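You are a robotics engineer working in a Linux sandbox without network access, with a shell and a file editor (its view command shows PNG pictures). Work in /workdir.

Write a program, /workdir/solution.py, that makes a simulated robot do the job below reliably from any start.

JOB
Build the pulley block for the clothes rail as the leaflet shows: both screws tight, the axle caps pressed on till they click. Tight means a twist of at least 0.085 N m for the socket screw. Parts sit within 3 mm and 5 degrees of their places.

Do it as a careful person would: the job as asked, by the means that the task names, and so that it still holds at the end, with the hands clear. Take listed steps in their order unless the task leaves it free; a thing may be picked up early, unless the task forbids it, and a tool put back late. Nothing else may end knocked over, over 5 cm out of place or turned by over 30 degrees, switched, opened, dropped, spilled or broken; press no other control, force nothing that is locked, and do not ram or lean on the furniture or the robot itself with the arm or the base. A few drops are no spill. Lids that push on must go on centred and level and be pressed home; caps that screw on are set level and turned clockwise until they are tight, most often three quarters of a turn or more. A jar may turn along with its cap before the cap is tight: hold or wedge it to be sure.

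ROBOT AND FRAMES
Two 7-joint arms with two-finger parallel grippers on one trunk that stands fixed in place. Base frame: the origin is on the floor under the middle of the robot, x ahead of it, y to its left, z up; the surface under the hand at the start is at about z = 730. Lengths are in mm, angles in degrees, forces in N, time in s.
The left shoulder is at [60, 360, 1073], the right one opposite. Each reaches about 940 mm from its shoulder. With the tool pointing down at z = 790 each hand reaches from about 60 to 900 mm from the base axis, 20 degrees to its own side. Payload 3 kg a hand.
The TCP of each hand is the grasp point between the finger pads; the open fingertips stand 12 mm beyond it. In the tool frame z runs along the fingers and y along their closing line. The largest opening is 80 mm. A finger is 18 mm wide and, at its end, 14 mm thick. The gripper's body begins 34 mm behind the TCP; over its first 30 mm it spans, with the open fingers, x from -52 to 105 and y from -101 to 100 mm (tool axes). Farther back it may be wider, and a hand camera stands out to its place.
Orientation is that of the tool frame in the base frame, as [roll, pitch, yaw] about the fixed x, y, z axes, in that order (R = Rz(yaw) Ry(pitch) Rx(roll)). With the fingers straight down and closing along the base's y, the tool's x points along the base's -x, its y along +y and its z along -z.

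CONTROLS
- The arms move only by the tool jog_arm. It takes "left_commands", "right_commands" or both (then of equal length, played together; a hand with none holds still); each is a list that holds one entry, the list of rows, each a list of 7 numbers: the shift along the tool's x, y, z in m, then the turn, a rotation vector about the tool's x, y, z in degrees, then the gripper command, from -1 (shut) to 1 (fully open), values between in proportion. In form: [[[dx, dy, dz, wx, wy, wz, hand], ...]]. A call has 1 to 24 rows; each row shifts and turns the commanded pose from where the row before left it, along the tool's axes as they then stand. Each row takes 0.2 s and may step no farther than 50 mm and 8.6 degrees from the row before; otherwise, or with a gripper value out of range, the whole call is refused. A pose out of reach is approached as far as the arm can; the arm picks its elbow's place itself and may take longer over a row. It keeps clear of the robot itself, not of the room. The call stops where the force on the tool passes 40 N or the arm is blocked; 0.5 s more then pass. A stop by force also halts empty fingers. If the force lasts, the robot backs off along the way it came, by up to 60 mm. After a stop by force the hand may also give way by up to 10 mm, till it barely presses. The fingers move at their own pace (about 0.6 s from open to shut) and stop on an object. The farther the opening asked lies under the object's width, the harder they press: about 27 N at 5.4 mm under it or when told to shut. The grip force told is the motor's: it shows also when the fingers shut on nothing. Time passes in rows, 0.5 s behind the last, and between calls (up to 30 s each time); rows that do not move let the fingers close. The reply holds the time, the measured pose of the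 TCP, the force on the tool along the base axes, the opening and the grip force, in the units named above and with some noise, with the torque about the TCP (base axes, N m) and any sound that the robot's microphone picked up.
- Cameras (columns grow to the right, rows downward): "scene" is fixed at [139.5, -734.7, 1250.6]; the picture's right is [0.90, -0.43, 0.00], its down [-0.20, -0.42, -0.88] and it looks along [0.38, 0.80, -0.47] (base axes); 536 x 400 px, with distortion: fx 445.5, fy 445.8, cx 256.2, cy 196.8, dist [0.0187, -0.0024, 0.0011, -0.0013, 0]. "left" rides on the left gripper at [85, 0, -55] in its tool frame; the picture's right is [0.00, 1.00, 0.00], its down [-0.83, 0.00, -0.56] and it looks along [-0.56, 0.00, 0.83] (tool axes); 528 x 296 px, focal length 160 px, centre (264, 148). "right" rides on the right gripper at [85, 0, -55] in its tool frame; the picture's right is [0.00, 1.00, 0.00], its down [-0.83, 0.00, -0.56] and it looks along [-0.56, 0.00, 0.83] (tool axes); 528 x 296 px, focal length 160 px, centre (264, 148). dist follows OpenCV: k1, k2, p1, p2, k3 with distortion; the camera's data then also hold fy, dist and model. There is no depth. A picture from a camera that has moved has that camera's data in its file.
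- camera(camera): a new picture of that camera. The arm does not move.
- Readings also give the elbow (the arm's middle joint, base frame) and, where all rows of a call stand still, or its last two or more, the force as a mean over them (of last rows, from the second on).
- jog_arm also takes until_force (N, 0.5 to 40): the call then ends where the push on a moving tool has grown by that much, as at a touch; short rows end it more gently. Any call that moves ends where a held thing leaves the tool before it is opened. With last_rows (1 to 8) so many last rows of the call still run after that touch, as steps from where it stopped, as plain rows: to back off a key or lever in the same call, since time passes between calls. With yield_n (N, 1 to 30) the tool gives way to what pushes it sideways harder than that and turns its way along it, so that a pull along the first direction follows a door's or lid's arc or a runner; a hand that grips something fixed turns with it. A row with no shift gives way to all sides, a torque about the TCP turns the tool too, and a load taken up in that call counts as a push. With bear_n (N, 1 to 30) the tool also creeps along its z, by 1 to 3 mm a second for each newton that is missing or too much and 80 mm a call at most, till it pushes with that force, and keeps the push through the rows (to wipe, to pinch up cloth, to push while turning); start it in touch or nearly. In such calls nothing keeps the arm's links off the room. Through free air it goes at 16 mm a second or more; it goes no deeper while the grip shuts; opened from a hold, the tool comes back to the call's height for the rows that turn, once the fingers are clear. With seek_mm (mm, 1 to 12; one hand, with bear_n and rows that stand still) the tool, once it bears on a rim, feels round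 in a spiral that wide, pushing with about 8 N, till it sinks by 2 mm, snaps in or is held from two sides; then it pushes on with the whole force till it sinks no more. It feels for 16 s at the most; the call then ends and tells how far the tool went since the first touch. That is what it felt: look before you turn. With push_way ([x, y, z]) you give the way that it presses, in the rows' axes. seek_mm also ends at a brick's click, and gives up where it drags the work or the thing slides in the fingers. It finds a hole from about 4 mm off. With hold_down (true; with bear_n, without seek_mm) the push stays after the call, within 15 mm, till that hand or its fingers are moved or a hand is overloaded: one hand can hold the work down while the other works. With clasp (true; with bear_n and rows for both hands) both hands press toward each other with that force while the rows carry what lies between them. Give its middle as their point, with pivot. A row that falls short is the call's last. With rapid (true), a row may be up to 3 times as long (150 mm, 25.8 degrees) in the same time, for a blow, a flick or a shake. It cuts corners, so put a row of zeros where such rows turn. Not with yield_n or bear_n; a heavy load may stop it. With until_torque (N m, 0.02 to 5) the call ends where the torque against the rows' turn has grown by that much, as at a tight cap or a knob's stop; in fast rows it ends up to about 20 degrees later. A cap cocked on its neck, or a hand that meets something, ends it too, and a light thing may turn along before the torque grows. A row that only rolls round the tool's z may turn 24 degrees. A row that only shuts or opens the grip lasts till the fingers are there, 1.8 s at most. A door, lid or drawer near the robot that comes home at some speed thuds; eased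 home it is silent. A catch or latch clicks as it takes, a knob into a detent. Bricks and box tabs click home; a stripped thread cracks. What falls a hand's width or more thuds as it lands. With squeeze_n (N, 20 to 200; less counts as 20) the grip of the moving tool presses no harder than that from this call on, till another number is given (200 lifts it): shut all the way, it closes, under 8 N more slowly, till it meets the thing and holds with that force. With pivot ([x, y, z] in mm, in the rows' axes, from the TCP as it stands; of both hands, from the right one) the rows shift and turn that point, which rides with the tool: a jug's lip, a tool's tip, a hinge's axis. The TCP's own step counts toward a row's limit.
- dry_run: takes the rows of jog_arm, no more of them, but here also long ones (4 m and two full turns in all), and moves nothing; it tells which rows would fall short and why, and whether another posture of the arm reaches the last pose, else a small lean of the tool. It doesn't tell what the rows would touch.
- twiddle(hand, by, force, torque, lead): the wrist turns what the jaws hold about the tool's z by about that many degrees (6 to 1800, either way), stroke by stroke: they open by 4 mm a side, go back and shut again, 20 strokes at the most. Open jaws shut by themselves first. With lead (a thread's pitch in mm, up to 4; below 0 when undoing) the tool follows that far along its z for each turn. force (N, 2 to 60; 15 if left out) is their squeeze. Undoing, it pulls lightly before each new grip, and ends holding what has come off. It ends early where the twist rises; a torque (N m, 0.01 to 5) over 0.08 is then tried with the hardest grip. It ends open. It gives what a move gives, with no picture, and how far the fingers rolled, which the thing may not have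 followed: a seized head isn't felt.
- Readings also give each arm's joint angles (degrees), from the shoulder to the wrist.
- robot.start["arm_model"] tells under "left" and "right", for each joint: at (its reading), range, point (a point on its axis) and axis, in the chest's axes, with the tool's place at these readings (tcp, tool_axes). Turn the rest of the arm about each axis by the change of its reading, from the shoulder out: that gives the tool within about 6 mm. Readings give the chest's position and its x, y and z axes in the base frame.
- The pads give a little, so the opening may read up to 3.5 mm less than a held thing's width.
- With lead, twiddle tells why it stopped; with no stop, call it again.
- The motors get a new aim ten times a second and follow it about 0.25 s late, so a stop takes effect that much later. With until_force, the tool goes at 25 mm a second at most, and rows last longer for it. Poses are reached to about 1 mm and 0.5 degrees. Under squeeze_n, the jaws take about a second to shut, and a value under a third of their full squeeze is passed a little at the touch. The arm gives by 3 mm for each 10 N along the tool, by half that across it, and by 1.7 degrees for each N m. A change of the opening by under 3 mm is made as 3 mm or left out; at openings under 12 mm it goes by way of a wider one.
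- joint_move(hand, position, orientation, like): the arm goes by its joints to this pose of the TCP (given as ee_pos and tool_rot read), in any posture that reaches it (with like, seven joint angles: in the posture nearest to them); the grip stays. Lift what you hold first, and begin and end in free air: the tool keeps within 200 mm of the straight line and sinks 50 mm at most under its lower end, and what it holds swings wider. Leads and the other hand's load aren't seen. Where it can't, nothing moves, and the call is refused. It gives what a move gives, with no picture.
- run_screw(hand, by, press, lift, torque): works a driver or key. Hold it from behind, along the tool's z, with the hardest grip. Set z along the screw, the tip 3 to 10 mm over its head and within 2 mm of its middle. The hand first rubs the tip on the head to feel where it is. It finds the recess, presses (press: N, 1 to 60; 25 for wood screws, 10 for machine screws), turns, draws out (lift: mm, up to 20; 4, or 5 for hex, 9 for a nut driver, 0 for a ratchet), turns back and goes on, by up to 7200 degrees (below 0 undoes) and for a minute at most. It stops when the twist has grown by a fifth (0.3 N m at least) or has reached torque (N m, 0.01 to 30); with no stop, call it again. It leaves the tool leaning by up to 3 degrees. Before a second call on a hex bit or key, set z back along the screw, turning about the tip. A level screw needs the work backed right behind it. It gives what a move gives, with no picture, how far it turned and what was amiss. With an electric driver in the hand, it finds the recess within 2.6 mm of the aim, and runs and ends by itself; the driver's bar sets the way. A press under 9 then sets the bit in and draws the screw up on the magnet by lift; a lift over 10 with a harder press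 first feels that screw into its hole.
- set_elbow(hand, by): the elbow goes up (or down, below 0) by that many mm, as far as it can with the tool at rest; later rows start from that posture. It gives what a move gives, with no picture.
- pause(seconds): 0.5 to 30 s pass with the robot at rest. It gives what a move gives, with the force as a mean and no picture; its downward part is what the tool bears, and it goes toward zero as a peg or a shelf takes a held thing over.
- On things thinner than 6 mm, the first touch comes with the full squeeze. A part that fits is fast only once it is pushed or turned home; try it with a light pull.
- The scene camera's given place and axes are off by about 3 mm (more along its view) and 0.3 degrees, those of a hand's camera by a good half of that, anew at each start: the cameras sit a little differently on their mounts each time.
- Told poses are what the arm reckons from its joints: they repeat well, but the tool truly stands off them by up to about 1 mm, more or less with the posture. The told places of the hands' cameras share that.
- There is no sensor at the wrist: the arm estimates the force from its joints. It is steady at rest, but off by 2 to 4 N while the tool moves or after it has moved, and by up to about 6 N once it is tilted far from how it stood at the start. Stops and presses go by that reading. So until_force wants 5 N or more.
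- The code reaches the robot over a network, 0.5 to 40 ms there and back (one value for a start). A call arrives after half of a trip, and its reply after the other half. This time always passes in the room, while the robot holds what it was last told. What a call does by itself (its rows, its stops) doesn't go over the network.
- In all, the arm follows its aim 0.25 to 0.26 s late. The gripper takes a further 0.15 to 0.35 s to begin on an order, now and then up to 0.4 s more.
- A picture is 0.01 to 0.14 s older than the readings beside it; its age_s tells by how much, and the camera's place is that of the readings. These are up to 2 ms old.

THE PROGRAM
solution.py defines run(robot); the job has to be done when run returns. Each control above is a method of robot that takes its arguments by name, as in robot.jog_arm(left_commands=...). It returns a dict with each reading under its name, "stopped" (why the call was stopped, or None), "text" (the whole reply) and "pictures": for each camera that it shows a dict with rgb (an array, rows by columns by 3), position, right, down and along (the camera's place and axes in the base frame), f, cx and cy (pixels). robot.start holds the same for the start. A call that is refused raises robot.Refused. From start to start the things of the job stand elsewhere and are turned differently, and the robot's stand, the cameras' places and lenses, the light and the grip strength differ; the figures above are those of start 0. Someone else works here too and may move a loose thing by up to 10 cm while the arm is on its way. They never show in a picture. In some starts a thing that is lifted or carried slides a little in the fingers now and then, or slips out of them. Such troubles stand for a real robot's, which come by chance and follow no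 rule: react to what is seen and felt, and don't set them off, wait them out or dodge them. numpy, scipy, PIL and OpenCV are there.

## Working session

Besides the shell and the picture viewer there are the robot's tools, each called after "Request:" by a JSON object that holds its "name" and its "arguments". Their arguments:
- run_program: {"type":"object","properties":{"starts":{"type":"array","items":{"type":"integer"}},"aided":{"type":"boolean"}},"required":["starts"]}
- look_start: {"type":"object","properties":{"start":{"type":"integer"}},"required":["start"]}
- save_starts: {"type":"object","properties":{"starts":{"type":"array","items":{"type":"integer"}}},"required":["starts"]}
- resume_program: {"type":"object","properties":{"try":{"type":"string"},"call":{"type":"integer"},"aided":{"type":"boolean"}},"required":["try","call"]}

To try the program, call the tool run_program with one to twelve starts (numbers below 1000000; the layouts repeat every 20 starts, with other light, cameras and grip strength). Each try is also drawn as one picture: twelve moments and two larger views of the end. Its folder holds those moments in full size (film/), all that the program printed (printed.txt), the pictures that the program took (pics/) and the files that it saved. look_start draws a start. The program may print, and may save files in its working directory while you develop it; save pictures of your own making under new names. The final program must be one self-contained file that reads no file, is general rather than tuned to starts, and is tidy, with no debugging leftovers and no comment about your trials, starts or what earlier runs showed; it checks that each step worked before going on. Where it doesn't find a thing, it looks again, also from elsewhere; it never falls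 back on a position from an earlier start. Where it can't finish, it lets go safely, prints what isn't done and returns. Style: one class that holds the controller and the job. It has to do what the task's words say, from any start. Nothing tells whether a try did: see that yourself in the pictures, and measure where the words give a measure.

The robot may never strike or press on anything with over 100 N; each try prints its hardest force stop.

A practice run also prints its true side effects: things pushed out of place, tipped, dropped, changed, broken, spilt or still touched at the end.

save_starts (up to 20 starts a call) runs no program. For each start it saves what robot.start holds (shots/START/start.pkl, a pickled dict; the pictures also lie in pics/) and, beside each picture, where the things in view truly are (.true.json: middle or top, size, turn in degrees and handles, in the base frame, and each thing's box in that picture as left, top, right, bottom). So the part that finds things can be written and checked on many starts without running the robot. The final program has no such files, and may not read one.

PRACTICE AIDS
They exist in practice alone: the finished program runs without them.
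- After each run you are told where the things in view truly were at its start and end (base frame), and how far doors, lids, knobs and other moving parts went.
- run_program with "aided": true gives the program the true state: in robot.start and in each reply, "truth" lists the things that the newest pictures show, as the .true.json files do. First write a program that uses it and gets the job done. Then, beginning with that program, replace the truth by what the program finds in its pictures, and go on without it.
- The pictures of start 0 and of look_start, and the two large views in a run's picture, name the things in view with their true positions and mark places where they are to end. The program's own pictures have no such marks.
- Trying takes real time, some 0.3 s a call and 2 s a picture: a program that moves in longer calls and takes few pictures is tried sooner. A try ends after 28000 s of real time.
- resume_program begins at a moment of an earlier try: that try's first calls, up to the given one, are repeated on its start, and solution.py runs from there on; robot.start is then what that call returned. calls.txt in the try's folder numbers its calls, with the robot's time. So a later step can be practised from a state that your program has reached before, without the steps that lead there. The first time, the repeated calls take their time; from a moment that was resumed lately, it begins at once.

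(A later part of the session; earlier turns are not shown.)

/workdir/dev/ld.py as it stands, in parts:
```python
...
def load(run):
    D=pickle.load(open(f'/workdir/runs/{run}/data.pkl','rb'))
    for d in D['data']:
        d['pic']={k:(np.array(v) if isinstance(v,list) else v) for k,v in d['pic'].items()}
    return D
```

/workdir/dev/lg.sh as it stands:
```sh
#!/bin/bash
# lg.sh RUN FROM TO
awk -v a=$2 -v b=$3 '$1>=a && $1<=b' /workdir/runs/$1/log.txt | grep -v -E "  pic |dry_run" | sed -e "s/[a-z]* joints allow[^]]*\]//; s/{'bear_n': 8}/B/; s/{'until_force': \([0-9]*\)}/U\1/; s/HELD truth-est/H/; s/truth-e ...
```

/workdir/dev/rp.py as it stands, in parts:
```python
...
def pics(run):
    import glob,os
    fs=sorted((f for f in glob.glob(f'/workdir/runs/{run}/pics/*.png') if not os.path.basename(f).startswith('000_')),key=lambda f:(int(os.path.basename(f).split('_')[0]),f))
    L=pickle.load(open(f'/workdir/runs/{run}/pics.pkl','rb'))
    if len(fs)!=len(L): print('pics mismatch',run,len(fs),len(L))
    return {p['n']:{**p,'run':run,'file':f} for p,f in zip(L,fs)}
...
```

```bash
cd /workdir/dev; cat ../runs/030_start216/printed.txt | head -30; grep -n -E "DRILL|SNAG" ../runs/030_start216/log.txt | head -30; ./lg.sh 030_start216 425 530 150 | head -150
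```

```text
drill small sheave spacer flanged bush axle cap hex screwdriver
Trying to fit the flanged bush: DRILL the flanged bush slipped
Trying to fit the hanging eye: the hanging eye is not in its seat
Trying to fit the hanging eye: the hanging eye is no longer where it was
Trying to fit the hanging eye: the hanging eye does not go into its seat
Trying to fit the spacer: DRILL the spacer slipped
Trying to tighten a screw: DRILL the hex screwdriver slipped
Trying to tighten a screw: the hex screwdriver slipped from the fingers
Trying to tighten a screw: the driver missed the socket
Trying to tighten a screw: the hex screwdriver does not go into its seat
Trying to tighten a screw: the hex screwdriver slipped from the fingers
Trying to tighten a screw: the driver missed the socket
Trying to tighten a screw: the driver missed the socket
Trying to tighten a screw: the hex screwdriver does not go into its seat
Trying to tighten a screw: the hex screwdriver slipped from the fingers
Not done: tighten a screw; put the screwdriver back; set an axle cap on; press an axle cap home; set an axle cap on; press an axle cap home
1:   0    0.0 DRILL [np.str_('small sheave'), np.str_('spacer'), np.str_('flanged bush'), np.str_('axle cap'), np.str_('hex screwdriver')]
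183: 101  166.3 SNAG RuntimeError('DRILL the flanged bush slipped')
357: 209  319.7 SNAG RuntimeError('the hanging eye is not in its seat')
371: 216  333.1 SNAG RuntimeError('the hanging eye is no longer where it was')
402: 234  361.8 SNAG RuntimeError('the hanging eye does not go into its seat')
484: 284  436.9 SNAG RuntimeError('DRILL the spacer slipped')
702: 445  750.1 SNAG RuntimeError('DRILL the hex screwdriver slipped')
754: 474  804.7 SNAG RuntimeError('the hex screwdriver slipped from the fingers')
840: 532  906.6 SNAG RuntimeError('the driver missed the socket')
890: 576  957.0 SNAG RuntimeError('the hex screwdriver does not go into its seat')
925: 597 1000.4 SNAG RuntimeError('the hex screwdriver slipped from the fingers')
1003: 654 1091.4 SNAG RuntimeError('the driver missed the socket')
1018: 664 1106.4 SNAG RuntimeError('the driver missed the socket')
1068: 708 1161.3 SNAG RuntimeError('the hex screwdriver does not go into its seat')
1143: 754 1241.2 SNAG RuntimeError('the hex screwdriver slipped from the fingers')
 425 718.6 r 5 [539.4 -305.8 906.3] [67.4 0.1 0.1] F [1.0, 0.9, 0.1] w 40.1 
 426 718.6 confirm 1 hex screwdriver [538.5 -306.2 814.7] moved [-0.6 -0.2 -0.1] share 0.51 merit 3.6 T [1.5 1.2 0.3] tilt 0 yaw -90
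 427 719.4 r 1 [539.5 -305.9 906.3] [67.3 0.1 0.1] F [0.9, 0.9, 0.1] w 40.1 
 428 722.3 r 12 U7 [539.4 -305.5 858.9] [67.3 0.2 0.1] F [0.1, 0.5, 2.4] w 40.1 
 429 723.6 r 2 [539.4 -305.4 859. ] [67.3 0.1 0.1] F [-0.1, 0.5, 2.4] w 25.6 
 429 723.6 ways 760 ('cost 1', ([67.4, -0. , 0. ]), ([67.4, -0. , 0. ]), 'lean 0')
 430 724.6 r 2 [539.4 -305.4 913. ] [67.3 0.2 0.1] F [-0.8, 0.8, -2.0] w 25.6 H [0.7 0.3 0. ] tilt 0 yaw -90 
 431 728.7 r 18 [488.3 19.7 918.5] [157.3 0.2 -0.3] F [-1.3, 0.3, -0.1] w 25.6 H [-0.3 1.1 0.5] tilt 1 yaw 0 
 432 733.5 r 20 U6 [488.5 19.3 896.8] [157.8 0.2 -0.3] F [-0.6, -0.2, 1.3] w 25.6 H [-0.5 1.5 0.2] tilt 1 yaw 0 STOP
 432 733.5 SIGHT right 
 433 734.2 r 1 [488.8 19.1 919. ] [157.7 0.2 -0.3] F [0.1, 0.1, 0.1] w 25.6 H [0.2 1.7 -0. ] tilt 1 yaw 0 
 434 735.5 r 4 [475.2 19.6 922.7] [157.2 0.2 0.2] F [1.8, 1.4, 0.0] w 25.6 H [-0.1 1.5 0.3] tilt 0 yaw 0 
 435 735.5 tip hex screwdriver [-0.2 -1. ] 0.52 slack 1.4 lean 0.4 T [-0.2 1.2 0.3] tilt 0 yaw 0
 435 735.5 host [0.8 0.3 -0.7]
 436 736.4 r 1 [475.3 20. 910.5] [156.7 0.3 0.7] F [1.6, 2.0, 0.6] w 25.6 H [-0.3 0.2 0.5] tilt 0 yaw -1 
 437 739.1 r 13 U6 [475.6 20.8 902.6] [156.7 0.3 0.7] F [-0.4, 1.0, 1.7] w 25.6 H [-0.6 1.4 0.4] tilt 0 yaw -1 STOP
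 438 740.6 r 5 B [475.8 20.3 898.9] [144.7 0.5 0.5] F [2.1, -0.3, 3.3] w 25.6 H [-0.9 0.8 0.1] tilt 0 yaw -13 
 439 742.2 r 5 B [476. 20.6 898.9] [133. 0.4 0.4] F [0.4, -1.1, 9.5] w 25.6 H [-1.1 0.5 0.1] tilt 0 yaw -24 
 440 743.7 r 5 B [475.9 20.3 898.9] [121.3 0. 0.1] F [1.2, 1.9, 6.9] w 25.6 H [-1. 0.4 0.1] tilt 0 yaw -36 
 441 745.2 r 5 B [476.3 20.5 898.8] [109.4 -0. 0.3] F [2.1, -0.6, 8.7] w 25.6 H [-0.3 0.3 0.2] tilt 0 yaw -47 
 442 746.1 r 2 [475.9 20.5 898.8] [114.6 0.1 0.2] F [1.4, 0.3, 8.6] w 25.6 H [-1. 0.3 0.2] tilt 0 yaw -42 
 442 746.1 TIGHTEN right (0, -65, 772.5)
 443 746.9 r 1 [476. 20.3 915.9] [114.1 0.4 0.6] F [-0.1, 1.0, -0.2] w 25.6 H [-0.9 -0.2 0.1] tilt 1 yaw -42 
 443 746.9 DROP hex screwdriver 7 8
 444 749.4 r 8 [488. -116.1 918.1] [145.7 -0.1 0.5] F [-0.3, -0.1, 0.7] w 41.6 
 445 750.1 r 1 [488. -116.1 918.1] [145.7 -0.1 0.5] F [-0.4, -0.1, 0.7] w 41.6 heard: thud
 445 750.1 SNAG RuntimeError('DRILL the hex screwdriver slipped')
 445 750.1 TIGHTEN right (0, -65, 772.5)
 445 750.1 FIND right hex screwdriver
 446 751.4 r 4 [457.4 -98.7 881.6] [149.6 -0. -0.1] F [-0.5, 0.7, 1.4] w 41.6 
 448 754.4 r 12 [497.4 -82.3 881.4] [74.8 0.1 0.1] F [-0.6, 0.7, -0.1] w 41.6 
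 449 754.4 recognise 2 hex screwdriver [559.5 -132.3 755. ] moved lean 90 share 0.25 merit -1.1 [(90, -2.5), (76, -2.5), (107, -3.0)] T [4.5 -6.7 1. ]
 449 754.4 recognise 2 hex screwdriver [563.1 -139.8 755.3] moved lean 90 share 0.51 merit 4.7 [(90, 4.7), (105, 1.0), (117, 0.8)] T [0.9 0.8 0.7] til
 449 754.4 recognise 2 hex screwdriver [277.5 63.6 755.2] moved lean 90 share 0.21 merit -1.7 [(112, -2.3), (90, -2.4), (72, -2.5)] T [286.5 -202.6 0.
 450 763.9 r 6 [586.5 -113.8 845.4] [96.5 -0.1 0.2] F [-0.5, -0.3, -0.1] w 41.6 
 452 766.9 r 12 [623.1 -135.1 845.3] [21.6 -0.2 0.1] F [-0.1, 0.7, -1.0] w 41.6 
 453 766.9 recognise 2 hex screwdriver [563.6 -139.9 755.8] moved lean 90 share 0.55 merit 7.1 [(103, 4.6), (90, 4.3), (108, 3.9)] T [0.4 0.9 0.2] til
 453 766.9 TAKE right hex screwdriver 
 453 766.9 ways 0 []
 453 766.9 TAKE right hex screwdriver 
 455 773.5 r 7 [609.7 -153.5 790.6] [-17.3 -0. 0.1] F [1.3, 2.0, 0.7] w 37.6 
 456 773.5 confirm 1 hex screwdriver [561.3 -138.6 756.1] moved [-2.4 1. 0.3] lean 90 share 0.47 merit 3.7 T [2.7 -0.4 -0.1] tilt 90 yaw 177
 456 773.5 confirm 3 hex screwdriver [563.2 -139.9 756.3] moved [-0.4 0. 0.5] lean 90 share 0.51 merit 7.5 T [0.8 0.9 -0.3] tilt 90 yaw 177
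 457 775.8 r 8 U7 [609.8 -154.1 760.7] [-17.2 -0. 0.1] F [1.1, 0.8, 0.3] w 37.6 
 458 776.9 r 2 [609.8 -154. 760.5] [-17.2 0.1 0.1] F [1.0, 0.8, 0.2] w 26.8 
 458 776.9 ways 18 ('cost 3', ([-17.2, 0. , -0. ]), ([6.4, -0. , -0. ]), 'lean 90')
 458 776.9 SET_DOWN right 
 459 777.8 r 2 [609.7 -154. 812.4] [-17.2 0.1 -0. ] F [-0.3, 1.4, -1.1] w 27.0 H [0.8 0.6 -2.7] tilt 87 yaw -19 
 460 781.1 r 14 [374. 11.1 790.9] [6.5 0.1 -0.2] F [0.4, -0.1, -0.5] w 27.0 H [0.3 0.4 -2.2] tilt 87 yaw 1 
 461 784.0 r 11 U6 [374. 11.3 762.5] [6.5 -0.1 0.3] F [0.8, -0.5, 1.0] w 27.0 H [0.3 1.2 -1.7] tilt 87 yaw 7 STOP
 462 785.1 r 2 [374.1 11.3 762.5] [6.5 -0.1 0.3] F [0.8, -0.3, 0.7] w 36.9 
 462 785.1 FIND right hex screwdriver
 463 786.1 r 2 [373.9 11.3 793.2] [6.5 -0.1 0.3] F [2.5, 0.1, 0.0] w 36.9 
 464 787.6 r 5 [389.3 13.6 848. ] [6.4 0. -0.1] F [-0.8, -0.8, -0.3] w 36.9 
 466 790.9 r 14 [351. 44. 848.3] [96.5 0.3 0. ] F [0.9, 0.7, -0.1] w 36.9 
 467 790.9 recognise 2 hex screwdriver [325.9 0.2 755.4] moved lean 90 share 0.55 merit 6.9 [(90, 5.1), (90, 4.8), (108, 2.0)] T [0.1 0.8 -0.4] tilt 9
 467 790.9 TAKE right hex screwdriver 
 467 790.9 ways 0 []
 467 790.9 TAKE right hex screwdriver 
 469 799.4 r 14 [373.9 6.3 791.4] [6.8 0.1 0. ] F [0.1, 0.7, 0.8] w 36.9 
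 470 799.4 confirm 1 hex screwdriver [323.4 0.8 756.5] moved [-2.4 0.3 1.1] lean 90 share 0.57 merit 6.0 T [2.6 0.2 -1.5] tilt 90 yaw 97
 470 799.4 confirm 3 hex screwdriver [324.9 -0.2 756. ] moved [-1. 0. 0.5] lean 90 share 0.52 merit 7.7 T [1.1 1.2 -1. ] tilt 90 yaw 97
 471 800.2 r 1 [373. 6.4 791. ] [6.8 0.1 0. ] F [0.5, 0.9, 0.9] w 36.9 
 472 802.4 r 8 U7 [372.9 6.2 760.1] [6.8 0.1 0. ] F [0.3, 0.7, 1.6] w 36.9 
 473 803.7 r 2 [372.8 6.2 760.1] [6.8 0.2 0. ] F [0.3, 0.8, 1.6] w 25.5 
 473 803.7 ways 18 ('cost 3', ([6.8, 0. , 0. ]), ([6.4, -0. , 0. ]), 'lean 90')
 473 803.7 SET_DOWN right 
 474 804.7 r 2 [372.2 5.9 791.7] [6.8 0.1 0. ] F [0.3, 1.6, 0.3] w 0.0 H [0.7 0.8 -32. ] tilt 90 yaw 98 STOP
 474 804.7 SNAG RuntimeError('the hex screwdriver slipped from the fingers')
 474 804.7 TIGHTEN right (0, -65, 772.5)
 474 804.7 FIND right hex screwdriver
 475 805.5 r 1 [372.2 5.7 815.9] [6.8 0.1 0. ] F [-0.5, 2.3, -0.4] w 0.0 
 476 806.8 r 4 [385.1 16.4 839.4] [21.1 -0. 0. ] F [-0.8, 0.0, 0.7] w 0.0 
 478 809.8 r 12 [349.3 38.8 840.4] [96.4 -0. -0.1] F [0.5, 0.8, -0.2] w 0.0 
 479 809.8 recognise 2 hex screwdriver [324.7 0.5 755.2] moved lean 90 share 0.53 merit 6.6 [(74, 5.4), (78, 5.1), (90, 4.7)] T [0.3 0.5 -0.2] tilt 90
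 479 809.8 TAKE right hex screwdriver 
 479 809.8 ways 0 []
 479 809.8 TAKE right hex screwdriver 
 481 818.3 r 14 [371.9 8.1 790.8] [8.5 0.2 0.1] F [-0.8, 0.5, 1.0] w 37.0 
 482 818.3 confirm 1 hex screwdriver [322.6 -0.3 756.1] moved [-2.1 -0.5 0.8] lean 90 share 0.49 merit 4.2 T [2.4 1.3 -1.1] tilt 90 yaw 98
 482 818.3 confirm 3 hex screwdriver [323.9 -0.1 755.9] moved [-0.8 -0.3 0.7] lean 90 share 0.51 merit 7.5 T [1.1 1.1 -0.9] tilt 90 yaw 98
 483 819.2 r 1 [371.3 7.1 790.7] [8.6 0.2 0.1] F [-0.6, 0.6, 0.7] w 37.0 
 484 821.3 r 8 U7 [371.5 6.9 760. ] [8.5 -0.2 -0.1] F [-0.7, 1.8, 2.1] w 37.0 
 485 822.6 r 2 [371.6 6.8 760.1] [8.5 -0.2 -0.1] F [-0.7, 1.6, 2.1] w 25.5 
 485 822.6 ways 18 ('cost 3', ([8.6, 0. , 0. ]), ([186.4, -0. , 0. ]), 'lean 90')
 485 822.6 SET_DOWN right 
 486 823.6 r 2 [371.3 6.7 791.6] [8.5 -0.2 -0.1] F [-0.7, 1.0, 0.1] w 25.5 H [1.4 1.4 -0.7] tilt 90 yaw 98 
 487 828.9 r 24 [342.8 7.1 801.3] [148.2 -0.3 -0.2] F [0.6, 2.3, -0.6] w 25.5 H [-2.8 1.3 -0.4] tilt 90 yaw -123 
 488 831.2 r 9 [335.3 7.1 801.1] [186.2 -0. -0.1] F [1.9, 1.0, -0.5] w 25.5 H [-3.2 -0.3 -0.4] tilt 90 yaw -84 
 489 832.5 r 4 U6 [335.8 7.3 791.1] [186.2 0.1 -0.1] F [1.0, 0.3, 0.2] w 25.5 H [-3.8 -0.5 -0.5] tilt 90 yaw -84 
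 490 833.9 r 2 [335.8 7.3 791.1] [186.2 -0.1 0.3] F [0.5, -0.2, 0.8] w 35.5 heard: thud
 490 833.9 FIND right hex screwdriver
 491 834.8 r 2 [335.5 7.1 821.9] [186.2 -0.1 0.3] F [0.0, 0.6, 0.7] w 35.5 
 492 836.3 r 5 [320.6 14.2 876.1] [171.6 -0.3 -0. ] F [-0.7, 1.4, 1.2] w 35.5 
 494 839.3 r 12 [351.1 44.3 876. ] [96.5 0.1 0.2] F [-0.4, -1.0, 0.7] w 35.5 
 495 839.3 recognise 2 hex screwdriver [387.5 12.8 755.6] moved lean 90 share 0.58 merit 7.1 [(90, 4.7), (105, 4.2), (90, 3.8)] T [0.5 0.2 0.4] tilt 9
 495 839.3 TAKE right hex screwdriver 
 497 847.1 r 14 [360.2 9.7 793.5] [5.5 -20.1 0.1] F [1.1, 0.3, 0.8] w 38.6 
 498 847.1 confirm 1 hex screwdriver [387.3 13.2 756.7] moved [-0.2 0.5 1.1] lean 90 share 0.53 merit 4.6 T [0.7 -0.2 -0.7] tilt 91 yaw -82
 498 847.1 confirm 3 hex screwdriver [387.6 12.8 756.5] moved [0.1 0.2 0.9] lean 90 share 0.56 merit 8.4 T [0.4 0.2 -0.5] tilt 91 yaw -82
 499 849.5 r 8 U7 [360.9 10. 764.7] [5.5 -20. 0.2] F [2.1, 0.4, -0.2] w 38.6 
 500 850.8 r 2 [360.7 10. 764.7] [5.4 -20. 0.2] F [2.2, 0.7, 0.0] w 25.3 
 500 850.8 ways 91 ('cost 53', ([5.6, -20. , 0. ]), ([104.9, 70. , 0. ]), 'lean 0')
 500 850.8 INSERT right 
 500 850.8 SIGHT right 
 501 851.7 r 2 [360.9 9.6 823.1] [5.5 -20. 0.1] F [1.8, -0.1, 0.2] w 25.3 H [0.2 -0.2 0. ] tilt 90 yaw -84 
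 502 857.0 r 24 [537.4 -295.8 906.6] [104.3 70. -0.4] F [0.2, 1.8, -1.9] w 25.3 H [-0.8 0.6 -1.6] tilt 0 yaw -52 
 503 857.8 r 1 [537.2 -295.7 906.3] [104.8 69.9 -0.4] F [-0.2, 1.6, -1.6] w 25.3 H [-0.6 0.4 -2.2] tilt 0 yaw -52 
 504 857.8 host [0. 0. 0.]
 505 858.5 r 1 [536.8 -296.6 895.2] [104.8 69.9 -0.4] F [-1.5, 1.1, -1.4] w 25.3 H [-0.2 1.3 -2.1] tilt 0 yaw -52 
 506 859.2 r 1 [536.8 -296.8 895.3] [104.8 69.9 -0.4] F [-1.5, 1.0, -1.4] w 25.3 H [-0.2 0.5 -1.2] tilt 0 yaw -52 
 507 864.5 r 24 U7 [536.9 -296.7 873.1] [104.6 70. -0.6] F [0.0, -0.3, -2.0] w 25.3 H [-0.4 1.5 -2.1] tilt 0 yaw -52 
 508 869.9 r 24 U7 [537.3 -296.2 850.7] [104.5 70.3 -0.2] F [2.0, -0.1, -0.6] w 25.3 H [-0.7 1.1 -1.7] tilt 0 yaw -52 
 509 872.0 r 8 U7 [537.3 -296.3 843.8] [104.6 70.3 -0. ] F [1.0, 0.1, 1.8] w 25.3 H [-0.6 1.3 -1.8] tilt 0 yaw -52 
 510 873.7 r 2 [537.3 -296.3 843.8] [104.6 70.3 -0.1] F [-1.0, 2.3, -0.7] w 35.3 
 510 873.7 FIND right hex screwdriver
 511 874.9 r 3 [536.3 -295.3 908.6] [104.7 70.2 0. ] F [0.5, 1.7, -1.4] w 35.3 
 512 877.8 r 12 [536.1 -270.4 935.7] [96.3 -0.3 -0.2] F [-0.2, 0.6, -0.1] w 35.3 
 514 880.8 r 12 [571.4 -291.7 935.1] [21.6 0.1 0.2] F [-0.5, -0.8, 1.0] w 35.3 
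 515 880.8 confirm 2 hex screwdriver [538.4 -305.2 814.8] moved [-0.9 0.1 -0.2] share 0.52 merit 4.8 T [0.6 1.2 0.2] tilt 0 yaw -52
 515 880.8 TAKE right hex screwdriver 
 517 882.7 r 5 [538. -305.4 905.5] [22.1 0.1 0.2] F [0.8, 1.3, 1.0] w 40.3 
 518 882.7 confirm 1 hex screwdriver [538.5 -304.2 815. ] moved [0.2 0.9 0.1] share 0.51 merit 3.5 T [0.5 0.2 0. ] tilt 0 yaw -52
 519 883.5 r 1 [538.8 -305.6 905.4] [22.1 0.2 0.2] F [0.5, 1.1, 1.0] w 40.3 
 520 886.4 r 12 U7 [539.6 -305.2 858.8] [22.6 0.2 0.2] F [-0.1, -1.4, 1.1] w 40.3 
 521 887.7 r 2 [539.6 -305.2 858.8] [22.6 0.2 0.2] F [-0.2, -1.5, 1.0] w 26.6 
 521 887.7 ways 760 ('cost 3', ([22.4, -0. , 0. ]), ([37.4, -0. , 0. ]), 'lean 0')
 522 888.7 r 2 [539.2 -305.2 912. ] [22.6 0.2 0.2] F [0.9, -0.5, 0.5] w 26.6 H [0.1 1.2 -0.2] tilt 0 yaw -52 
 523 893.8 r 23 [487.8 -115.8 916.9] [145.3 0.1 0.3] F [-0.2, -0.1, -1.5] w 26.6 H [-0.8 1.1 -0.1] tilt 0 yaw 70 
 524 896.4 r 20 U6 [488.1 -115.9 909.1] [145.3 0.2 0.3] F [0.2, 0.4, 0.4] w 26.6 H [-1.2 1.3 -0.3] tilt 0 yaw 70 STOP
 524 896.4 SIGHT right 
 525 897.1 r 1 [487.4 -115.9 930.7] [145.4 0.1 0.2] F [0.9, 0.6, -1.5] w 26.6 H [-0.5 1.1 12.6] tilt 0 yaw 70 
 526 898.4 r 4 [474.5 -116. 934.8] [145.7 0.3 -0.1] F [1.3, 0.5, -0.6] w 26.6 H [-0.9 1.1 12.5] tilt 0 yaw 71 
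 527 898.4 tip hex screwdriver [-7.4 -0.2] 0.62 slack 0.6 lean 3.9 T [1.3 -0.4 12.4] tilt 0 yaw 71
 527 898.4 host [2. 0.3 1.5]
 528 899.3 r 1 [475.2 -115. 923.4] [147.1 4.2 -0.2] F [1.3, 1.4, 1.3] w 26.6 H [0.4 -0.4 11.8] tilt 4 yaw 72 
 529 902.6 r 14 U6 [474.8 -114.9 910.7] [147. 4.1 -0.1] F [2.3, 1.0, 1.2] w 26.6 H [0.9 -0.5 12.5] tilt 4 yaw 72 
 530 904.1 r 5 B [475.4 -114. 910.1] [135.2 4.3 -0.3] F [-0.4, 0.3, 7.7] w 26.6 H [0.2 -0.1 12.1] tilt 4 yaw 60 
```

```bash
cd /workdir/dev; cat rp.py | head -40; python3 - <<'E'
import pickle
P=pickle.load(open('../runs/030_start216/pics.pkl','rb'))
for i,p in enumerate(P):
    if 420<p['n']<540:
        print(i,p['n'],[(t['name'][:9],[round(x) for x in t['centre']],t['tilt']) for t in p['truth'] if t['name'] in('upper cheek','lower cheek','socket screw')])
E
```

```text
from core import *
import pickle, time
from PIL import Image
np.set_printoptions(suppress=True, precision=1, linewidth=200)
BODY={b.name:b for b in (LOWER_CHEEK,UPPER_CHEEK,AXLE,SCREW,BUSH,LARGE_SHEAVE,SMALL_SHEAVE,SPACER,CAP,EYE,DRIVER)}
def pics(run):
    import glob,os
    fs=sorted((f for f in glob.glob(f'/workdir/runs/{run}/pics/*.png') if not os.path.basename(f).startswith('000_')),key=lambda f:(int(os.path.basename(f).split('_')[0]),f))
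    L=pickle.load(open(f'/workdir/runs/{run}/pics.pkl','rb'))
    if len(fs)!=len(L): print('pics mismatch',run,len(fs),len(L))
    return {p['n']:{**p,'run':run,'file':f} for p,f in zip(L,fs)}
def view(p,mount=None,colour=None):
    import glob
    shot={k:np.array(v) if isinstance(v,list) else v for k,v in p['shot'].items()}
    shot['rgb']=np.array(Image.open(p['file']).convert('RGB'))
    v=hand_view(shot,p['tool'],p['width'],p['mount'] if mount is None else mount,p['colour'] if colour is None else colour); v.rgb=shot['rgb']; v.tool=p['tool']; return v
def terrain(p,without=None):
    t=np.full((1100,1400),TABLE,np.float32); stamp(t,FIXTURES,p['frame'])
    for n,pl in p['things']:
        if pl is not None and not (without is not None and np.linalg.norm(pl[:3,3]-without[1][:3,3])<4 and n==without[0]): stamp(t,BODY[n],pl)
    return t
def overlay(V,items,k=3,gamma=.7):
    im=cv2.resize(V.rgb,None,fx=k,fy=k,interpolation=cv2.INTER_CUBIC); im=(255*(im/255.)**gamma).astype(np.uint8)
    for body,T in items:
        e=drawn_edges(V,body,np.linalg.inv(V.camera)@T)
        for u in (e.spots+.5)*k-.5:
            if 0<=u[0]<im.shape[1] and 0<=u[1]<im.shape[0]: cv2.circle(im,tuple(np.round(u*16).astype(int)),10,(255,0,255),-1,cv2.LINE_AA,4)
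    return im[::-1,::-1].copy()
def crop(V,items,c,k,h,w):
    im=overlay(V,items,k); u=pixels(V,carry(np.linalg.inv(V.camera),[c]))[0]; x,y=(528-u[0])*k,(296-u[1])*k
    return cv2.warpAffine(im,np.float32([[1,0,w/2-x],[0,1,h/2-y]]),(w,h))
104 421 [('upper che', [475, -48, 778], 0), ('socket sc', [474, -115, 767], 0), ('socket sc', [476, 21, 767], 0), ('lower che', [475, -48, 748], 0)]
105 423 [('upper che', [475, -48, 778], 0), ('socket sc', [474, -115, 767], 0), ('socket sc', [476, 21, 767], 0), ('lower che', [475, -48, 748], 0)]
106 426 [('upper che', [475, -48, 778], 0), ('socket sc', [474, -115, 767], 0), ('socket sc', [476, 21, 767], 0), ('lower che', [475, -48, 748], 0)]
107 435 [('upper che', [475, -48, 778], 0), ('socket sc', [474, -115, 767], 0), ('socket sc', [476, 21, 767], 0), ('lower che', [475, -48, 748], 0)]
108 447 [('upper che', [474, -48, 778], 0), ('socket sc', [474, -115, 767], 0), ('socket sc', [475, 21, 767], 0), ('lower che', [475, -48, 748], 0)]
109 449 [('upper che', [474, -48, 778], 0), ('socket sc', [474, -115, 767], 0), ('socket sc', [475, 21, 767], 0), ('lower che', [475, -48, 748], 0)]
110 451 [('upper che', [474, -48, 778], 0), ('socket sc', [474, -115, 767], 0), ('socket sc', [475, 21, 767], 0), ('lower che', [475, -48, 748], 0)]
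111 453 [('upper che', [474, -48, 778], 0), ('socket sc', [474, -115, 767], 0), ('socket sc', [475, 21, 767], 0), ('lower che', [475, -48, 748], 0)]
112 456 [('upper che', [474, -48, 778], 0), ('socket sc', [474, -115, 767], 0), ('socket sc', [475, 21, 767], 0), ('lower che', [475, -48, 748], 0)]
113 465 [('upper che', [474, -48, 778], 0), ('socket sc', [474, -115, 767], 0), ('socket sc', [475, 21, 767], 0), ('lower che', [475, -48, 748], 0)]
114 467 [('upper che', [474, -48, 778], 0), ('socket sc', [474, -115, 767], 0), ('socket sc', [475, 21, 767], 0), ('lower che', [475, -48, 748], 0)]
115 470 [('upper che', [474, -48, 778], 0), ('socket sc', [474, -115, 767], 0), ('socket sc', [475, 21, 767], 0), ('lower che', [475, -48, 748], 0)]
116 477 [('upper che', [474, -48, 778], 0), ('socket sc', [474, -115, 767], 0), ('socket sc', [475, 21, 767], 0), ('lower che', [475, -48, 748], 0)]
117 479 [('upper che', [474, -48, 778], 0), ('socket sc', [474, -115, 767], 0), ('socket sc', [475, 21, 767], 0), ('lower che', [475, -48, 748], 0)]
118 482 [('upper che', [474, -48, 778], 0), ('socket sc', [474, -115, 767], 0), ('socket sc', [475, 21, 767], 0), ('lower che', [475, -48, 748], 0)]
119 493 [('upper che', [474, -48, 778], 0), ('socket sc', [474, -115, 767], 0), ('socket sc', [475, 21, 767], 0), ('lower che', [475, -48, 748], 0)]
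120 495 [('upper che', [474, -48, 778], 0), ('socket sc', [474, -115, 767], 0), ('socket sc', [475, 21, 767], 0), ('lower che', [475, -48, 748], 0)]
121 498 [('upper che', [474, -48, 778], 0), ('socket sc', [474, -115, 767], 0), ('socket sc', [475, 21, 767], 0), ('lower che', [475, -48, 748], 0)]
122 504 [('upper che', [476, -49, 783], 8), ('socket sc', [480, -117, 774], 8), ('socket sc', [470, 19, 770], 8), ('lower che', [473, -50, 753], 8)]
123 513 [('upper che', [476, -49, 783], 8), ('socket sc', [480, -117, 774], 8), ('socket sc', [471, 19, 770], 8), ('lower che', [473, -50, 753], 8)]
124 515 [('upper che', [476, -49, 783], 8), ('socket sc', [480, -117, 774], 8), ('socket sc', [471, 19, 770], 8), ('lower che', [473, -50, 753], 8)]
125 518 [('upper che', [476, -49, 783], 8), ('socket sc', [480, -117, 774], 8), ('socket sc', [471, 19, 770], 8), ('lower che', [473, -50, 753], 8)]
126 527 [('upper che', [476, -49, 783], 8), ('socket sc', [480, -117, 774], 8), ('socket sc', [471, 19, 770], 8), ('lower che', [473, -50, 753], 8)]
127 536 [('upper che', [477, -49, 783], 8), ('socket sc', [480, -116, 774], 8), ('socket sc', [471, 19, 770], 8), ('lower che', [473, -50, 753], 8)]
```

```bash
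cd /workdir/dev; for s in 221 226; do cat ../runs/030_start$s/printed.txt | head -30; grep -n -E "DRILL|SNAG|DROP" ../runs/030_start$s/log.txt | head -30; done
```

```text
drill axle axle cap axle cap axle socket screw
Trying to fit the axle: DRILL the axle slipped
Trying to fit the axle: DRILL the axle slipped
Trying to insert a screw: DRILL the socket screw slipped
Trying to insert a screw: the hand finds no room at the socket screw
Trying to insert a screw: the hand met something on its way down
Trying to insert a screw: the hand finds no room at the socket screw
Trying to insert a screw: the hand met something on its way down
Trying to insert a screw: the hand finds no room at the socket screw
Trying to insert a screw: the hand finds no room at the socket screw
Trying to insert a screw: the hand met something on its way down
Trying to insert a screw: the hand met something on its way down
Not done: insert a screw; insert a screw; run a screw in; run a screw in; tighten a screw; tighten a screw; put the screwdriver back; set an axle cap on; press an axle cap home; set an axle cap on; press an axle cap home
1:   0    0.0 DRILL [np.str_('axle'), np.str_('axle cap'), np.str_('axle cap'), np.str_('axle'), np.str_('socket screw')]
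104:  47   94.6 DROP axle 2 9
107:  49   96.9 SNAG RuntimeError('DRILL the axle slipped')
143:  72  131.1 DROP axle 0 6
146:  74  133.0 SNAG RuntimeError('DRILL the axle slipped')
566: 340  519.0 DROP socket screw 10 13
569: 342  522.9 SNAG RuntimeError('DRILL the socket screw slipped')
729: 452  721.1 SNAG RuntimeError('the hand finds no room at the socket screw')
825: 516  840.3 SNAG RuntimeError('the hand met something on its way down')
855: 534  872.2 SNAG RuntimeError('the hand finds no room at the socket screw')
889: 556  912.8 SNAG RuntimeError('the hand met something on its way down')
919: 574  943.2 SNAG RuntimeError('the hand finds no room at the socket screw')
949: 591  969.1 SNAG RuntimeError('the hand finds no room at the socket screw')
979: 611  999.8 SNAG RuntimeError('the hand met something on its way down')
1012: 632 1029.8 SNAG RuntimeError('the hand met something on its way down')
drill hanging eye axle upper cheek socket screw large sheave
Trying to fit the axle: DRILL the axle slipped
Trying to fit the hanging eye: DRILL the hanging eye slipped
Trying to fit the upper cheek: DRILL the upper cheek slipped
Trying to insert a screw: DRILL the socket screw slipped
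Trying to insert a screw: the hand met something on its way down
Trying to insert a screw: the hand met something on its way down
Trying to insert a screw: the hand met something on its way down
Trying to insert a screw: the hand met something on its way down
Trying to insert a screw: the hand finds no room at the socket screw
Trying to insert a screw: the hand finds no room at the socket screw
Trying to insert a screw: the hand met something on its way down
Trying to insert a screw: the hand met something on its way down
Not done: insert a screw; insert a screw; run a screw in; run a screw in; tighten a screw; tighten a screw; put the screwdriver back; set an axle cap on; press an axle cap home; set an axle cap on; press an axle cap home
1:   0    0.0 DRILL [np.str_('hanging eye'), np.str_('axle'), np.str_('upper cheek'), np.str_('socket screw'), np.str_('large sheave')]
101:  47   95.1 DROP axle 0 9
104:  49   97.0 SNAG RuntimeError('DRILL the axle slipped')
361: 207  320.3 DROP hanging eye 11 25
364: 209  324.3 SNAG RuntimeError('DRILL the hanging eye slipped')
461: 267  411.6 DROP upper cheek 0 7
464: 269  413.7 SNAG RuntimeError('DRILL the upper cheek slipped')
538: 314  489.4 DROP socket screw 11 13
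541: 316  493.7 SNAG RuntimeError('DRILL the socket screw slipped')
606: 360  583.5 SNAG RuntimeError('the hand met something on its way down')
639: 381  621.0 SNAG RuntimeError('the hand met something on its way down')
798: 492  818.4 SNAG RuntimeError('the hand met something on its way down')
863: 535  892.6 SNAG RuntimeError('the hand met something on its way down')
923: 575  963.5 SNAG RuntimeError('the hand finds no room at the socket screw')
953: 593  992.6 SNAG RuntimeError('the hand finds no room at the socket screw')
1046: 656 1102.7 SNAG RuntimeError('the hand met something on its way down')
1110: 698 1179.2 SNAG RuntimeError('the hand met something on its way down')
```

```bash
cd /workdir/dev; ./lg.sh 030_start221 340 460 150 | grep -v -E "^ [0-9]+ [0-9.]+ [rl] [0-9]+ \[" | head -90
```

```text
 340 519.0 DROP socket screw 10 13
 342 522.9 SNAG RuntimeError('DRILL the socket screw slipped')
 342 522.9 FIT right socket screw (0, 71, 772.5)
 342 522.9 FIND right socket screw
 348 535.0 confirm 2 socket screw [474.1 71.3 772.5] moved [-0.9 3. -0. ] share 0.23 merit -1.0 T [43.9 60.7 -26.5] tilt 86 yaw -48
 348 535.0 recognise 2 socket screw [483.2 77.8 765.5] moved lean 148 share 0.50 merit 1.5 [(67, -0.1), (42, -0.3), (69, -0.4)] T [34.8 54.2 -19.5] ti
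 348 535.0 OVERLOOK left socket screw
 358 554.8 trace [520.8 134. 745.5] lean 90 yaw -124 score 2.50 T [-45.8 -110. 23.5] tilt 2 yaw -179 truth-est [-2.8 -2. 0.5] tilt 86 yaw -48
 365 569.2 recognise 2 socket screw [518.9 130. 745.9] moved lean 87 share 0.66 merit 6.6 [(87, 6.6), (87, 3.8), (87, 3.2)] T [-0.9 2. 0.1] tilt 86 ya
 365 569.2 TAKE left socket screw 
 365 569.2 ways 0 []
 365 569.2 TAKE left socket screw 
 368 573.3 confirm 1 socket screw [519.8 129.8 745.9] moved [1. -0.2 -0. ] lean 87 share 0.51 merit 2.5 T [-1.8 2.2 0.1] tilt 86 yaw -48
 368 573.3 confirm 3 socket screw [519.1 129.9 745.6] moved [0.2 -0.2 -0.3] lean 87 share 0.61 merit 6.8 T [-1.1 2.1 0.4] tilt 86 yaw -48
 369 575.5 l 8 U7 [518.6 129.9 755.4] [-126.3 2.2 0.1] F [-0.4, 0.1, 0.2] w 20.9 
 370 576.8 ways 18 ('cost 6', ([-126.4, 2. , 0. ]), ([-180.7, 5. , 0. ]), 'lean 90')
 370 576.8 SET_DOWN left 
 373 583.4 l 11 U6 [354.7 57.5 756.5] [-180.9 4.7 0.1] F [-0.9, 0.0, 0.6] w 3.2 H [0.6 0.5 0.9] tilt 90 yaw -91 
 374 584.7 FIND left socket screw
 379 591.9 recognise 2 socket screw [356.6 55.5 746. ] moved lean 87 share 0.61 merit 5.7 [(87, 4.3), (87, 4.3), (87, 4.3)] T [-0.6 1.5 0. ] tilt 86 y
 379 591.9 OVERLOOK left socket screw
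 389 610.5 trace [358.2 55.1 749.2] lean 81 yaw -6 score 1.84 T [116.8 -31.1 19.8] tilt 2 yaw -179 truth-est [-2.2 1.9 -3.2] tilt 86 yaw -104
 396 625.1 recognise 2 socket screw [356.6 55.4 745.8] moved lean 87 share 0.65 merit 6.4 [(87, 6.4), (87, 4.6), (87, 4.6)] T [-0.6 1.6 0.2] tilt 86 y
 396 625.1 TAKE left socket screw 
 396 625.1 ways 0 []
 396 625.1 TAKE left socket screw 
 399 629.5 confirm 1 socket screw [356.1 55. 745.7] moved [-0.5 -0.4 -0.1] lean 87 share 0.62 merit 4.2 T [-0.1 2. 0.3] tilt 86 yaw -104
 399 629.5 confirm 3 socket screw [356.5 55.3 745.5] moved [-0.1 -0.1 -0.2] lean 87 share 0.64 merit 7.7 T [-0.5 1.7 0.5] tilt 86 yaw -104
 400 631.6 l 8 U7 [337. 55.7 755.1] [-180.8 -2.9 0. ] F [0.9, -0.2, 1.8] w 21.3 
 401 633.0 ways 18 ('cost 5', ([-181., -3., 0.]), ([-180.7, -0. , 0. ]), 'lean 90')
 401 633.0 SET_DOWN left 
 404 637.7 l 11 U6 [335.1 58. 755.5] [-180.8 0.2 0.1] F [-0.8, -0.4, 0.2] w 8.8 H [-0.2 1.3 -0.2] tilt 89 yaw -93 
 405 639.4 FIND left socket screw
 410 645.0 recognise 2 socket screw [355.8 56.5 745.8] moved lean 87 share 0.45 merit 2.7 [(87, 1.4), (87, 0.7), (87, 0.1)] T [-0.8 1.5 0.2] tilt 86 y
 410 645.0 OVERLOOK left socket screw
 420 663.6 trace [357.3 54.3 751.1] lean 75 yaw -9 score 1.84 T [117.7 -30.3 17.9] tilt 2 yaw -179 truth-est [-2.3 3.7 -5.1] tilt 86 yaw -103
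 427 678.7 recognise 2 socket screw [353.5 56.8 746. ] moved lean 87 share 0.27 merit -0.5 T [1.5 1.2 -0. ] tilt 86 yaw -103
 427 678.7 recognise 2 socket screw [334.3 36.9 745.9] moved lean 87 share 0.29 merit -0.1 [(87, -0.1), (87, -1.0), (87, -1.1)] T [20.7 21.1 0.1] tilt
 427 678.7 recognise 2 socket screw [434.6 -211.8 746.1] moved lean 87 share 0.06 merit -1.3 [(87, -1.3), (87, -1.6), (87, -1.6)] T [10.4 46.8 22.9] t
 427 678.7 recognise 2 socket screw [616.9 -143.1 758.6] moved lean 116 share 0.29 merit -0.1 [(55, -0.6), (53, -0.7), (51, -0.8)] T [-171.9 -21.9 10.
 427 678.7 recognise 2 socket screw [607. -93.1 759. ] moved lean 111 share 0.34 merit 0.3 [(113, 0.2), (113, 0.2), (113, 0.0)] T [-162. -71.9 10. ] t
 427 678.7 recognise 2 socket screw [355.3 -17.5 746. ] moved lean 87 share 0.36 merit 0.8 [(87, 0.5), (87, 0.3), (87, -0.0)] T [-0.3 75.5 -0. ] tilt 
 427 678.7 recognise 2 socket screw [616.9 -119.8 760.4] moved lean 61 share 0.37 merit 0.5 [(64, 0.5), (118, 0.1), (120, 0.1)] T [-171.9 -45.2 8.6] t
 431 686.6 recognise 2 socket screw [347.2 -27.5 746.1] moved lean 87 share 0.20 merit -1.8 [(87, -2.2), (87, -2.4), (87, -2.5)] T [7.8 85.5 -0.1] til
 431 686.6 SEARCH left 
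 446 706.1 recognise 2 socket screw [596.6 282. 758. ] moved lean 120 share 0.20 merit -1.1 [(137, -1.1), (136, -1.3), (137, -1.3)] T [-241.6 -224. -1
 446 706.1 recognise 2 socket screw [460.3 -78.9 783.9] moved lean 87 share 0.36 merit 0.9 [(75, 0.8), (54, 0.6), (76, -0.8)] T [-15.3 -86.1 -14.9] ti
 446 706.1 recognise 2 socket screw [572.8 283.4 762.5] moved lean 136 share 0.20 merit -0.8 [(39, -0.9), (87, -1.0), (87, -1.1)] T [-217.8 -225.4 -16
 446 706.1 recognise 2 socket screw [472. -75. 782.3] moved lean 105 share 0.36 merit 0.6 [(87, 0.6), (106, 0.1), (108, 0.1)] T [-27. -90. -13.3] tilt
 446 706.1 recognise 2 socket screw [464.7 112.1 786.3] moved lean 87 share 0.44 merit 1.9 [(87, 1.9), (35, 1.5), (147, 1.5)] T [-109.7 -54.1 -40.3] t
 446 706.1 recognise 2 socket screw [501.4 -61.8 758.6] moved lean 108 share 0.47 merit 0.7 [(107, 0.6), (87, 0.4), (87, 0.4)] T [-56.4 -103.2 10.4] t
 452 721.1 recognise 2 socket screw [462. 103.5 759.4] moved lean 38 share 0.45 merit 2.0 [(37, 2.0), (51, 1.9), (0, 1.8)] T [-107. -45.5 -13.4] tilt 
 452 721.1 TAKE left socket screw 
 452 721.1 ways 0 []
 452 721.1 SWEEP left socket screw
 452 721.1 SNAG RuntimeError('the hand finds no room at the socket screw')
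 452 721.1 FIT left socket screw (0, 71, 772.5)
 452 721.1 FIND left socket screw
 456 729.5 recognise 2 socket screw [468.5 103.1 758.1] moved lean 126 share 0.43 merit 1.6 [(53, 1.5), (87, 1.4), (87, 1.3)] T [-113.5 -45.1 -12.1] t
 456 729.5 OVERLOOK left socket screw
```

```bash
cd /workdir/dev; ./lg.sh 030_start226 310 385 150 | grep -v -E "^ [0-9]+ [0-9.]+ [rl] [0-9]+ \[" | head -70
```

```text
 310 484.8 confirm 1 socket screw [544.9 -165.8 768.7] moved [0.4 -0.7 -0. ] share 0.47 merit 1.9 T [0.1 0.8 0.3] tilt 0 yaw -90
 312 487.3 r 6 U7 [544.5 -164.4 793.1] [74.9 -0. -0.1] F [-0.6, -0.2, 0.6] w 24.2 
 313 488.6 ways 760 ('cost 1', ([75., -0., 0.]), ([75., -0., 0.]), 'lean 0')
 313 488.6 INSERT right 
 313 488.6 SIGHT right 
 314 489.4 DROP socket screw 11 13
 316 493.7 SNAG RuntimeError('DRILL the socket screw slipped')
 316 493.7 FIT right socket screw (0, 71, 772.5)
 316 493.7 FIND right socket screw
 322 506.4 confirm 2 socket screw [525.9 71.4 772.4] moved [0.2 0.6 -0.1] share 0.41 merit 1.5 T [2.1 -2.4 34.6] tilt 0 yaw -90
 322 506.4 recognise 2 socket screw [528.4 69.7 807.1] moved share 0.72 merit 7.8 [(180, 4.5), (38, 2.1), (38, 1.9)] T [-0.4 -0.7 -0.1] tilt 0 yaw -90
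 322 506.4 OVERLOOK left socket screw
 332 526.5 trace [513.2 -144. 745.6] lean 90 yaw -7 score 3.57 T [10.8 117. 23.4] tilt 0 yaw -90 truth-est [-18.2 -21. 23.4] tilt 0 yaw -90
 336 532.6 recognise 2 socket screw [507.3 -144.7 752.5] moved lean 98 share 0.50 merit 3.3 [(87, 2.4), (87, 2.4), (87, 2.3)] T [-12.3 -20.3 16.5] til
 336 532.6 TAKE right socket screw 
 336 532.6 ways 0 []
 336 532.6 SWEEP right socket screw
 338 539.6 r 21 U7 [554. -138.2 761.4] [85.6 -0.1 -0.2] F [-0.1, 0.5, 1.3] w 0.0 
 339 544.0 r 19 U10 [480. -138.4 761. ] [85.6 -0.1 -0.2] F [-0.5, 0.7, 0.3] w 0.0 
 339 544.0 FIND right socket screw
 344 549.3 recognise 2 socket screw [439.2 -137.8 765. ] moved share 0.12 merit -3.3 [(180, -4.0), (87, -4.1), (87, -4.3)] T [55.8 -27.2 4. ] tilt 0 y
 344 549.3 OVERLOOK right socket screw
 353 566.2 trace [513.4 -143.5 745.6] lean 90 yaw -8 score 3.57 T [10.6 116.5 23.4] tilt 0 yaw -90 truth-est [-18.4 -21.5 23.4] tilt 0 yaw -90
 357 574.6 recognise 2 socket screw [516.5 -147.8 763.1] moved lean 87 share 0.44 merit 2.8 [(87, 2.5), (107, 2.3), (87, 2.2)] T [-21.5 -17.2 5.9] til
 357 574.6 TAKE right socket screw 
 357 574.6 ways 0 []
 357 574.6 TAKE right socket screw 
 357 574.6 ways 0 []
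 357 574.6 SWEEP right socket screw
 359 582.3 r 10 U7 [475.2 -147.7 776.9] [99.8 17.9 -0.1] F [-0.8, 1.3, 1.3] w 0.0 STOP
 360 583.5 r 1 U11 [475. -147.7 776.9] [99.8 17.9 -0.1] F [-1.9, 0.9, 2.1] w 0.0 STOP
 360 583.5 SNAG RuntimeError('the hand met something on its way down')
 360 583.5 FIT right socket screw (0, 71, 772.5)
 360 583.5 FIND right socket screw
 365 589.8 recognise 2 socket screw [520.5 -148.6 765.5] moved lean 128 share 0.56 merit 4.2 [(116, 4.0), (87, 3.7), (120, 3.6)] T [-25.5 -16.4 3.5] t
 365 589.8 OVERLOOK right socket screw
 374 605.6 trace [513.3 -143.6 745.6] lean 90 yaw 172 score 3.62 T [10.7 116.6 23.4] tilt 0 yaw -90 truth-est [-18.3 -21.4 23.4] tilt 0 yaw -90
 378 614.1 recognise 2 socket screw [516.3 -149.2 765.2] moved lean 87 share 0.47 merit 3.2 [(87, 1.7), (97, 1.7), (87, 1.6)] T [-21.3 -15.8 3.8] tilt
 378 614.1 TAKE right socket screw 
 378 614.1 ways 0 []
 378 614.1 TAKE right socket screw 
 378 614.1 ways 0 []
 378 614.1 SWEEP right socket screw
 380 620.3 r 5 U7 [550.3 -168.5 778.1] [69.8 0. 0.2] F [-0.8, 1.4, 0.9] w 0.0 STOP
 381 621.0 r 1 U11 [550.2 -168.4 778.1] [69.8 0.1 -0.3] F [-1.1, -0.5, 7.9] w 0.0 
 381 621.0 SNAG RuntimeError('the hand met something on its way down')
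 381 621.0 FIT right socket screw (0, 71, 772.5)
 381 621.0 FIND right socket screw
```

```bash
cd /workdir/runs; cat 02[4-9]_*/printed.txt 030_*/printed.txt | grep -v DRILL | grep "^Trying" | sed 's/.*: //' | sed 's/[0-9]* mm/N mm/' | sort | uniq -c | sort -rn | head -50; ls -d 02[4-9]_* 030_* | wc -l
```

```text
     55 the driver missed the socket
     25 the hand met something on its way down
     11 the socket screw does not go into its seat
      9 the hanging eye slipped from the fingers
      9 the axle cap does not go into its seat
      8 the left hand did not get through
      7 the hex screwdriver slipped from the fingers
      7 the hand finds no room at the spacer
      7 the flanged bush slipped from the fingers
      6 the head is not down yet
      6 the hand finds no room at the socket screw
      5 the spacer does not go into its seat
      5 the right hand did not get through
      5 the hand was stopped in a stroke
      5 the axle slipped from the fingers
      4 the upper cheek slipped from the fingers
      4 the large sheave slipped from the fingers
      4 the hex screwdriver does not go into its seat
      3 the upper cheek does not come to stand upright
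      3 the spacer slipped from the fingers
      3 the hanging eye is no longer where it was
      3 the hanging eye does not go into its seat
      3 the hand finds no room at the axle
      3 the fingers closed to N mm on the axle
      2 the upper cheek does not go into its seat
      2 the small sheave slipped from the fingers
      2 the hanging eye is not in its seat
      2 the fingers closed to N mm on the socket screw
      2 the fingers closed to N mm on the large sheave
      2 the axle cap is no longer where it was
      1 the socket screw slipped from the fingers
      1 the pictures of the cheeks do not agree
      1 the hex screwdriver does not come to stand upright
      1 the hand finds no room at the axle cap
      1 the fingertips missed the socket screw
      1 the fingers closed to N mm on the axle cap
      1 the axle is no longer where it was
      1 the axle cap slipped from the fingers
      1 the axle cap is not in its seat
      1 the axle cap does not come to stand upright
84
```

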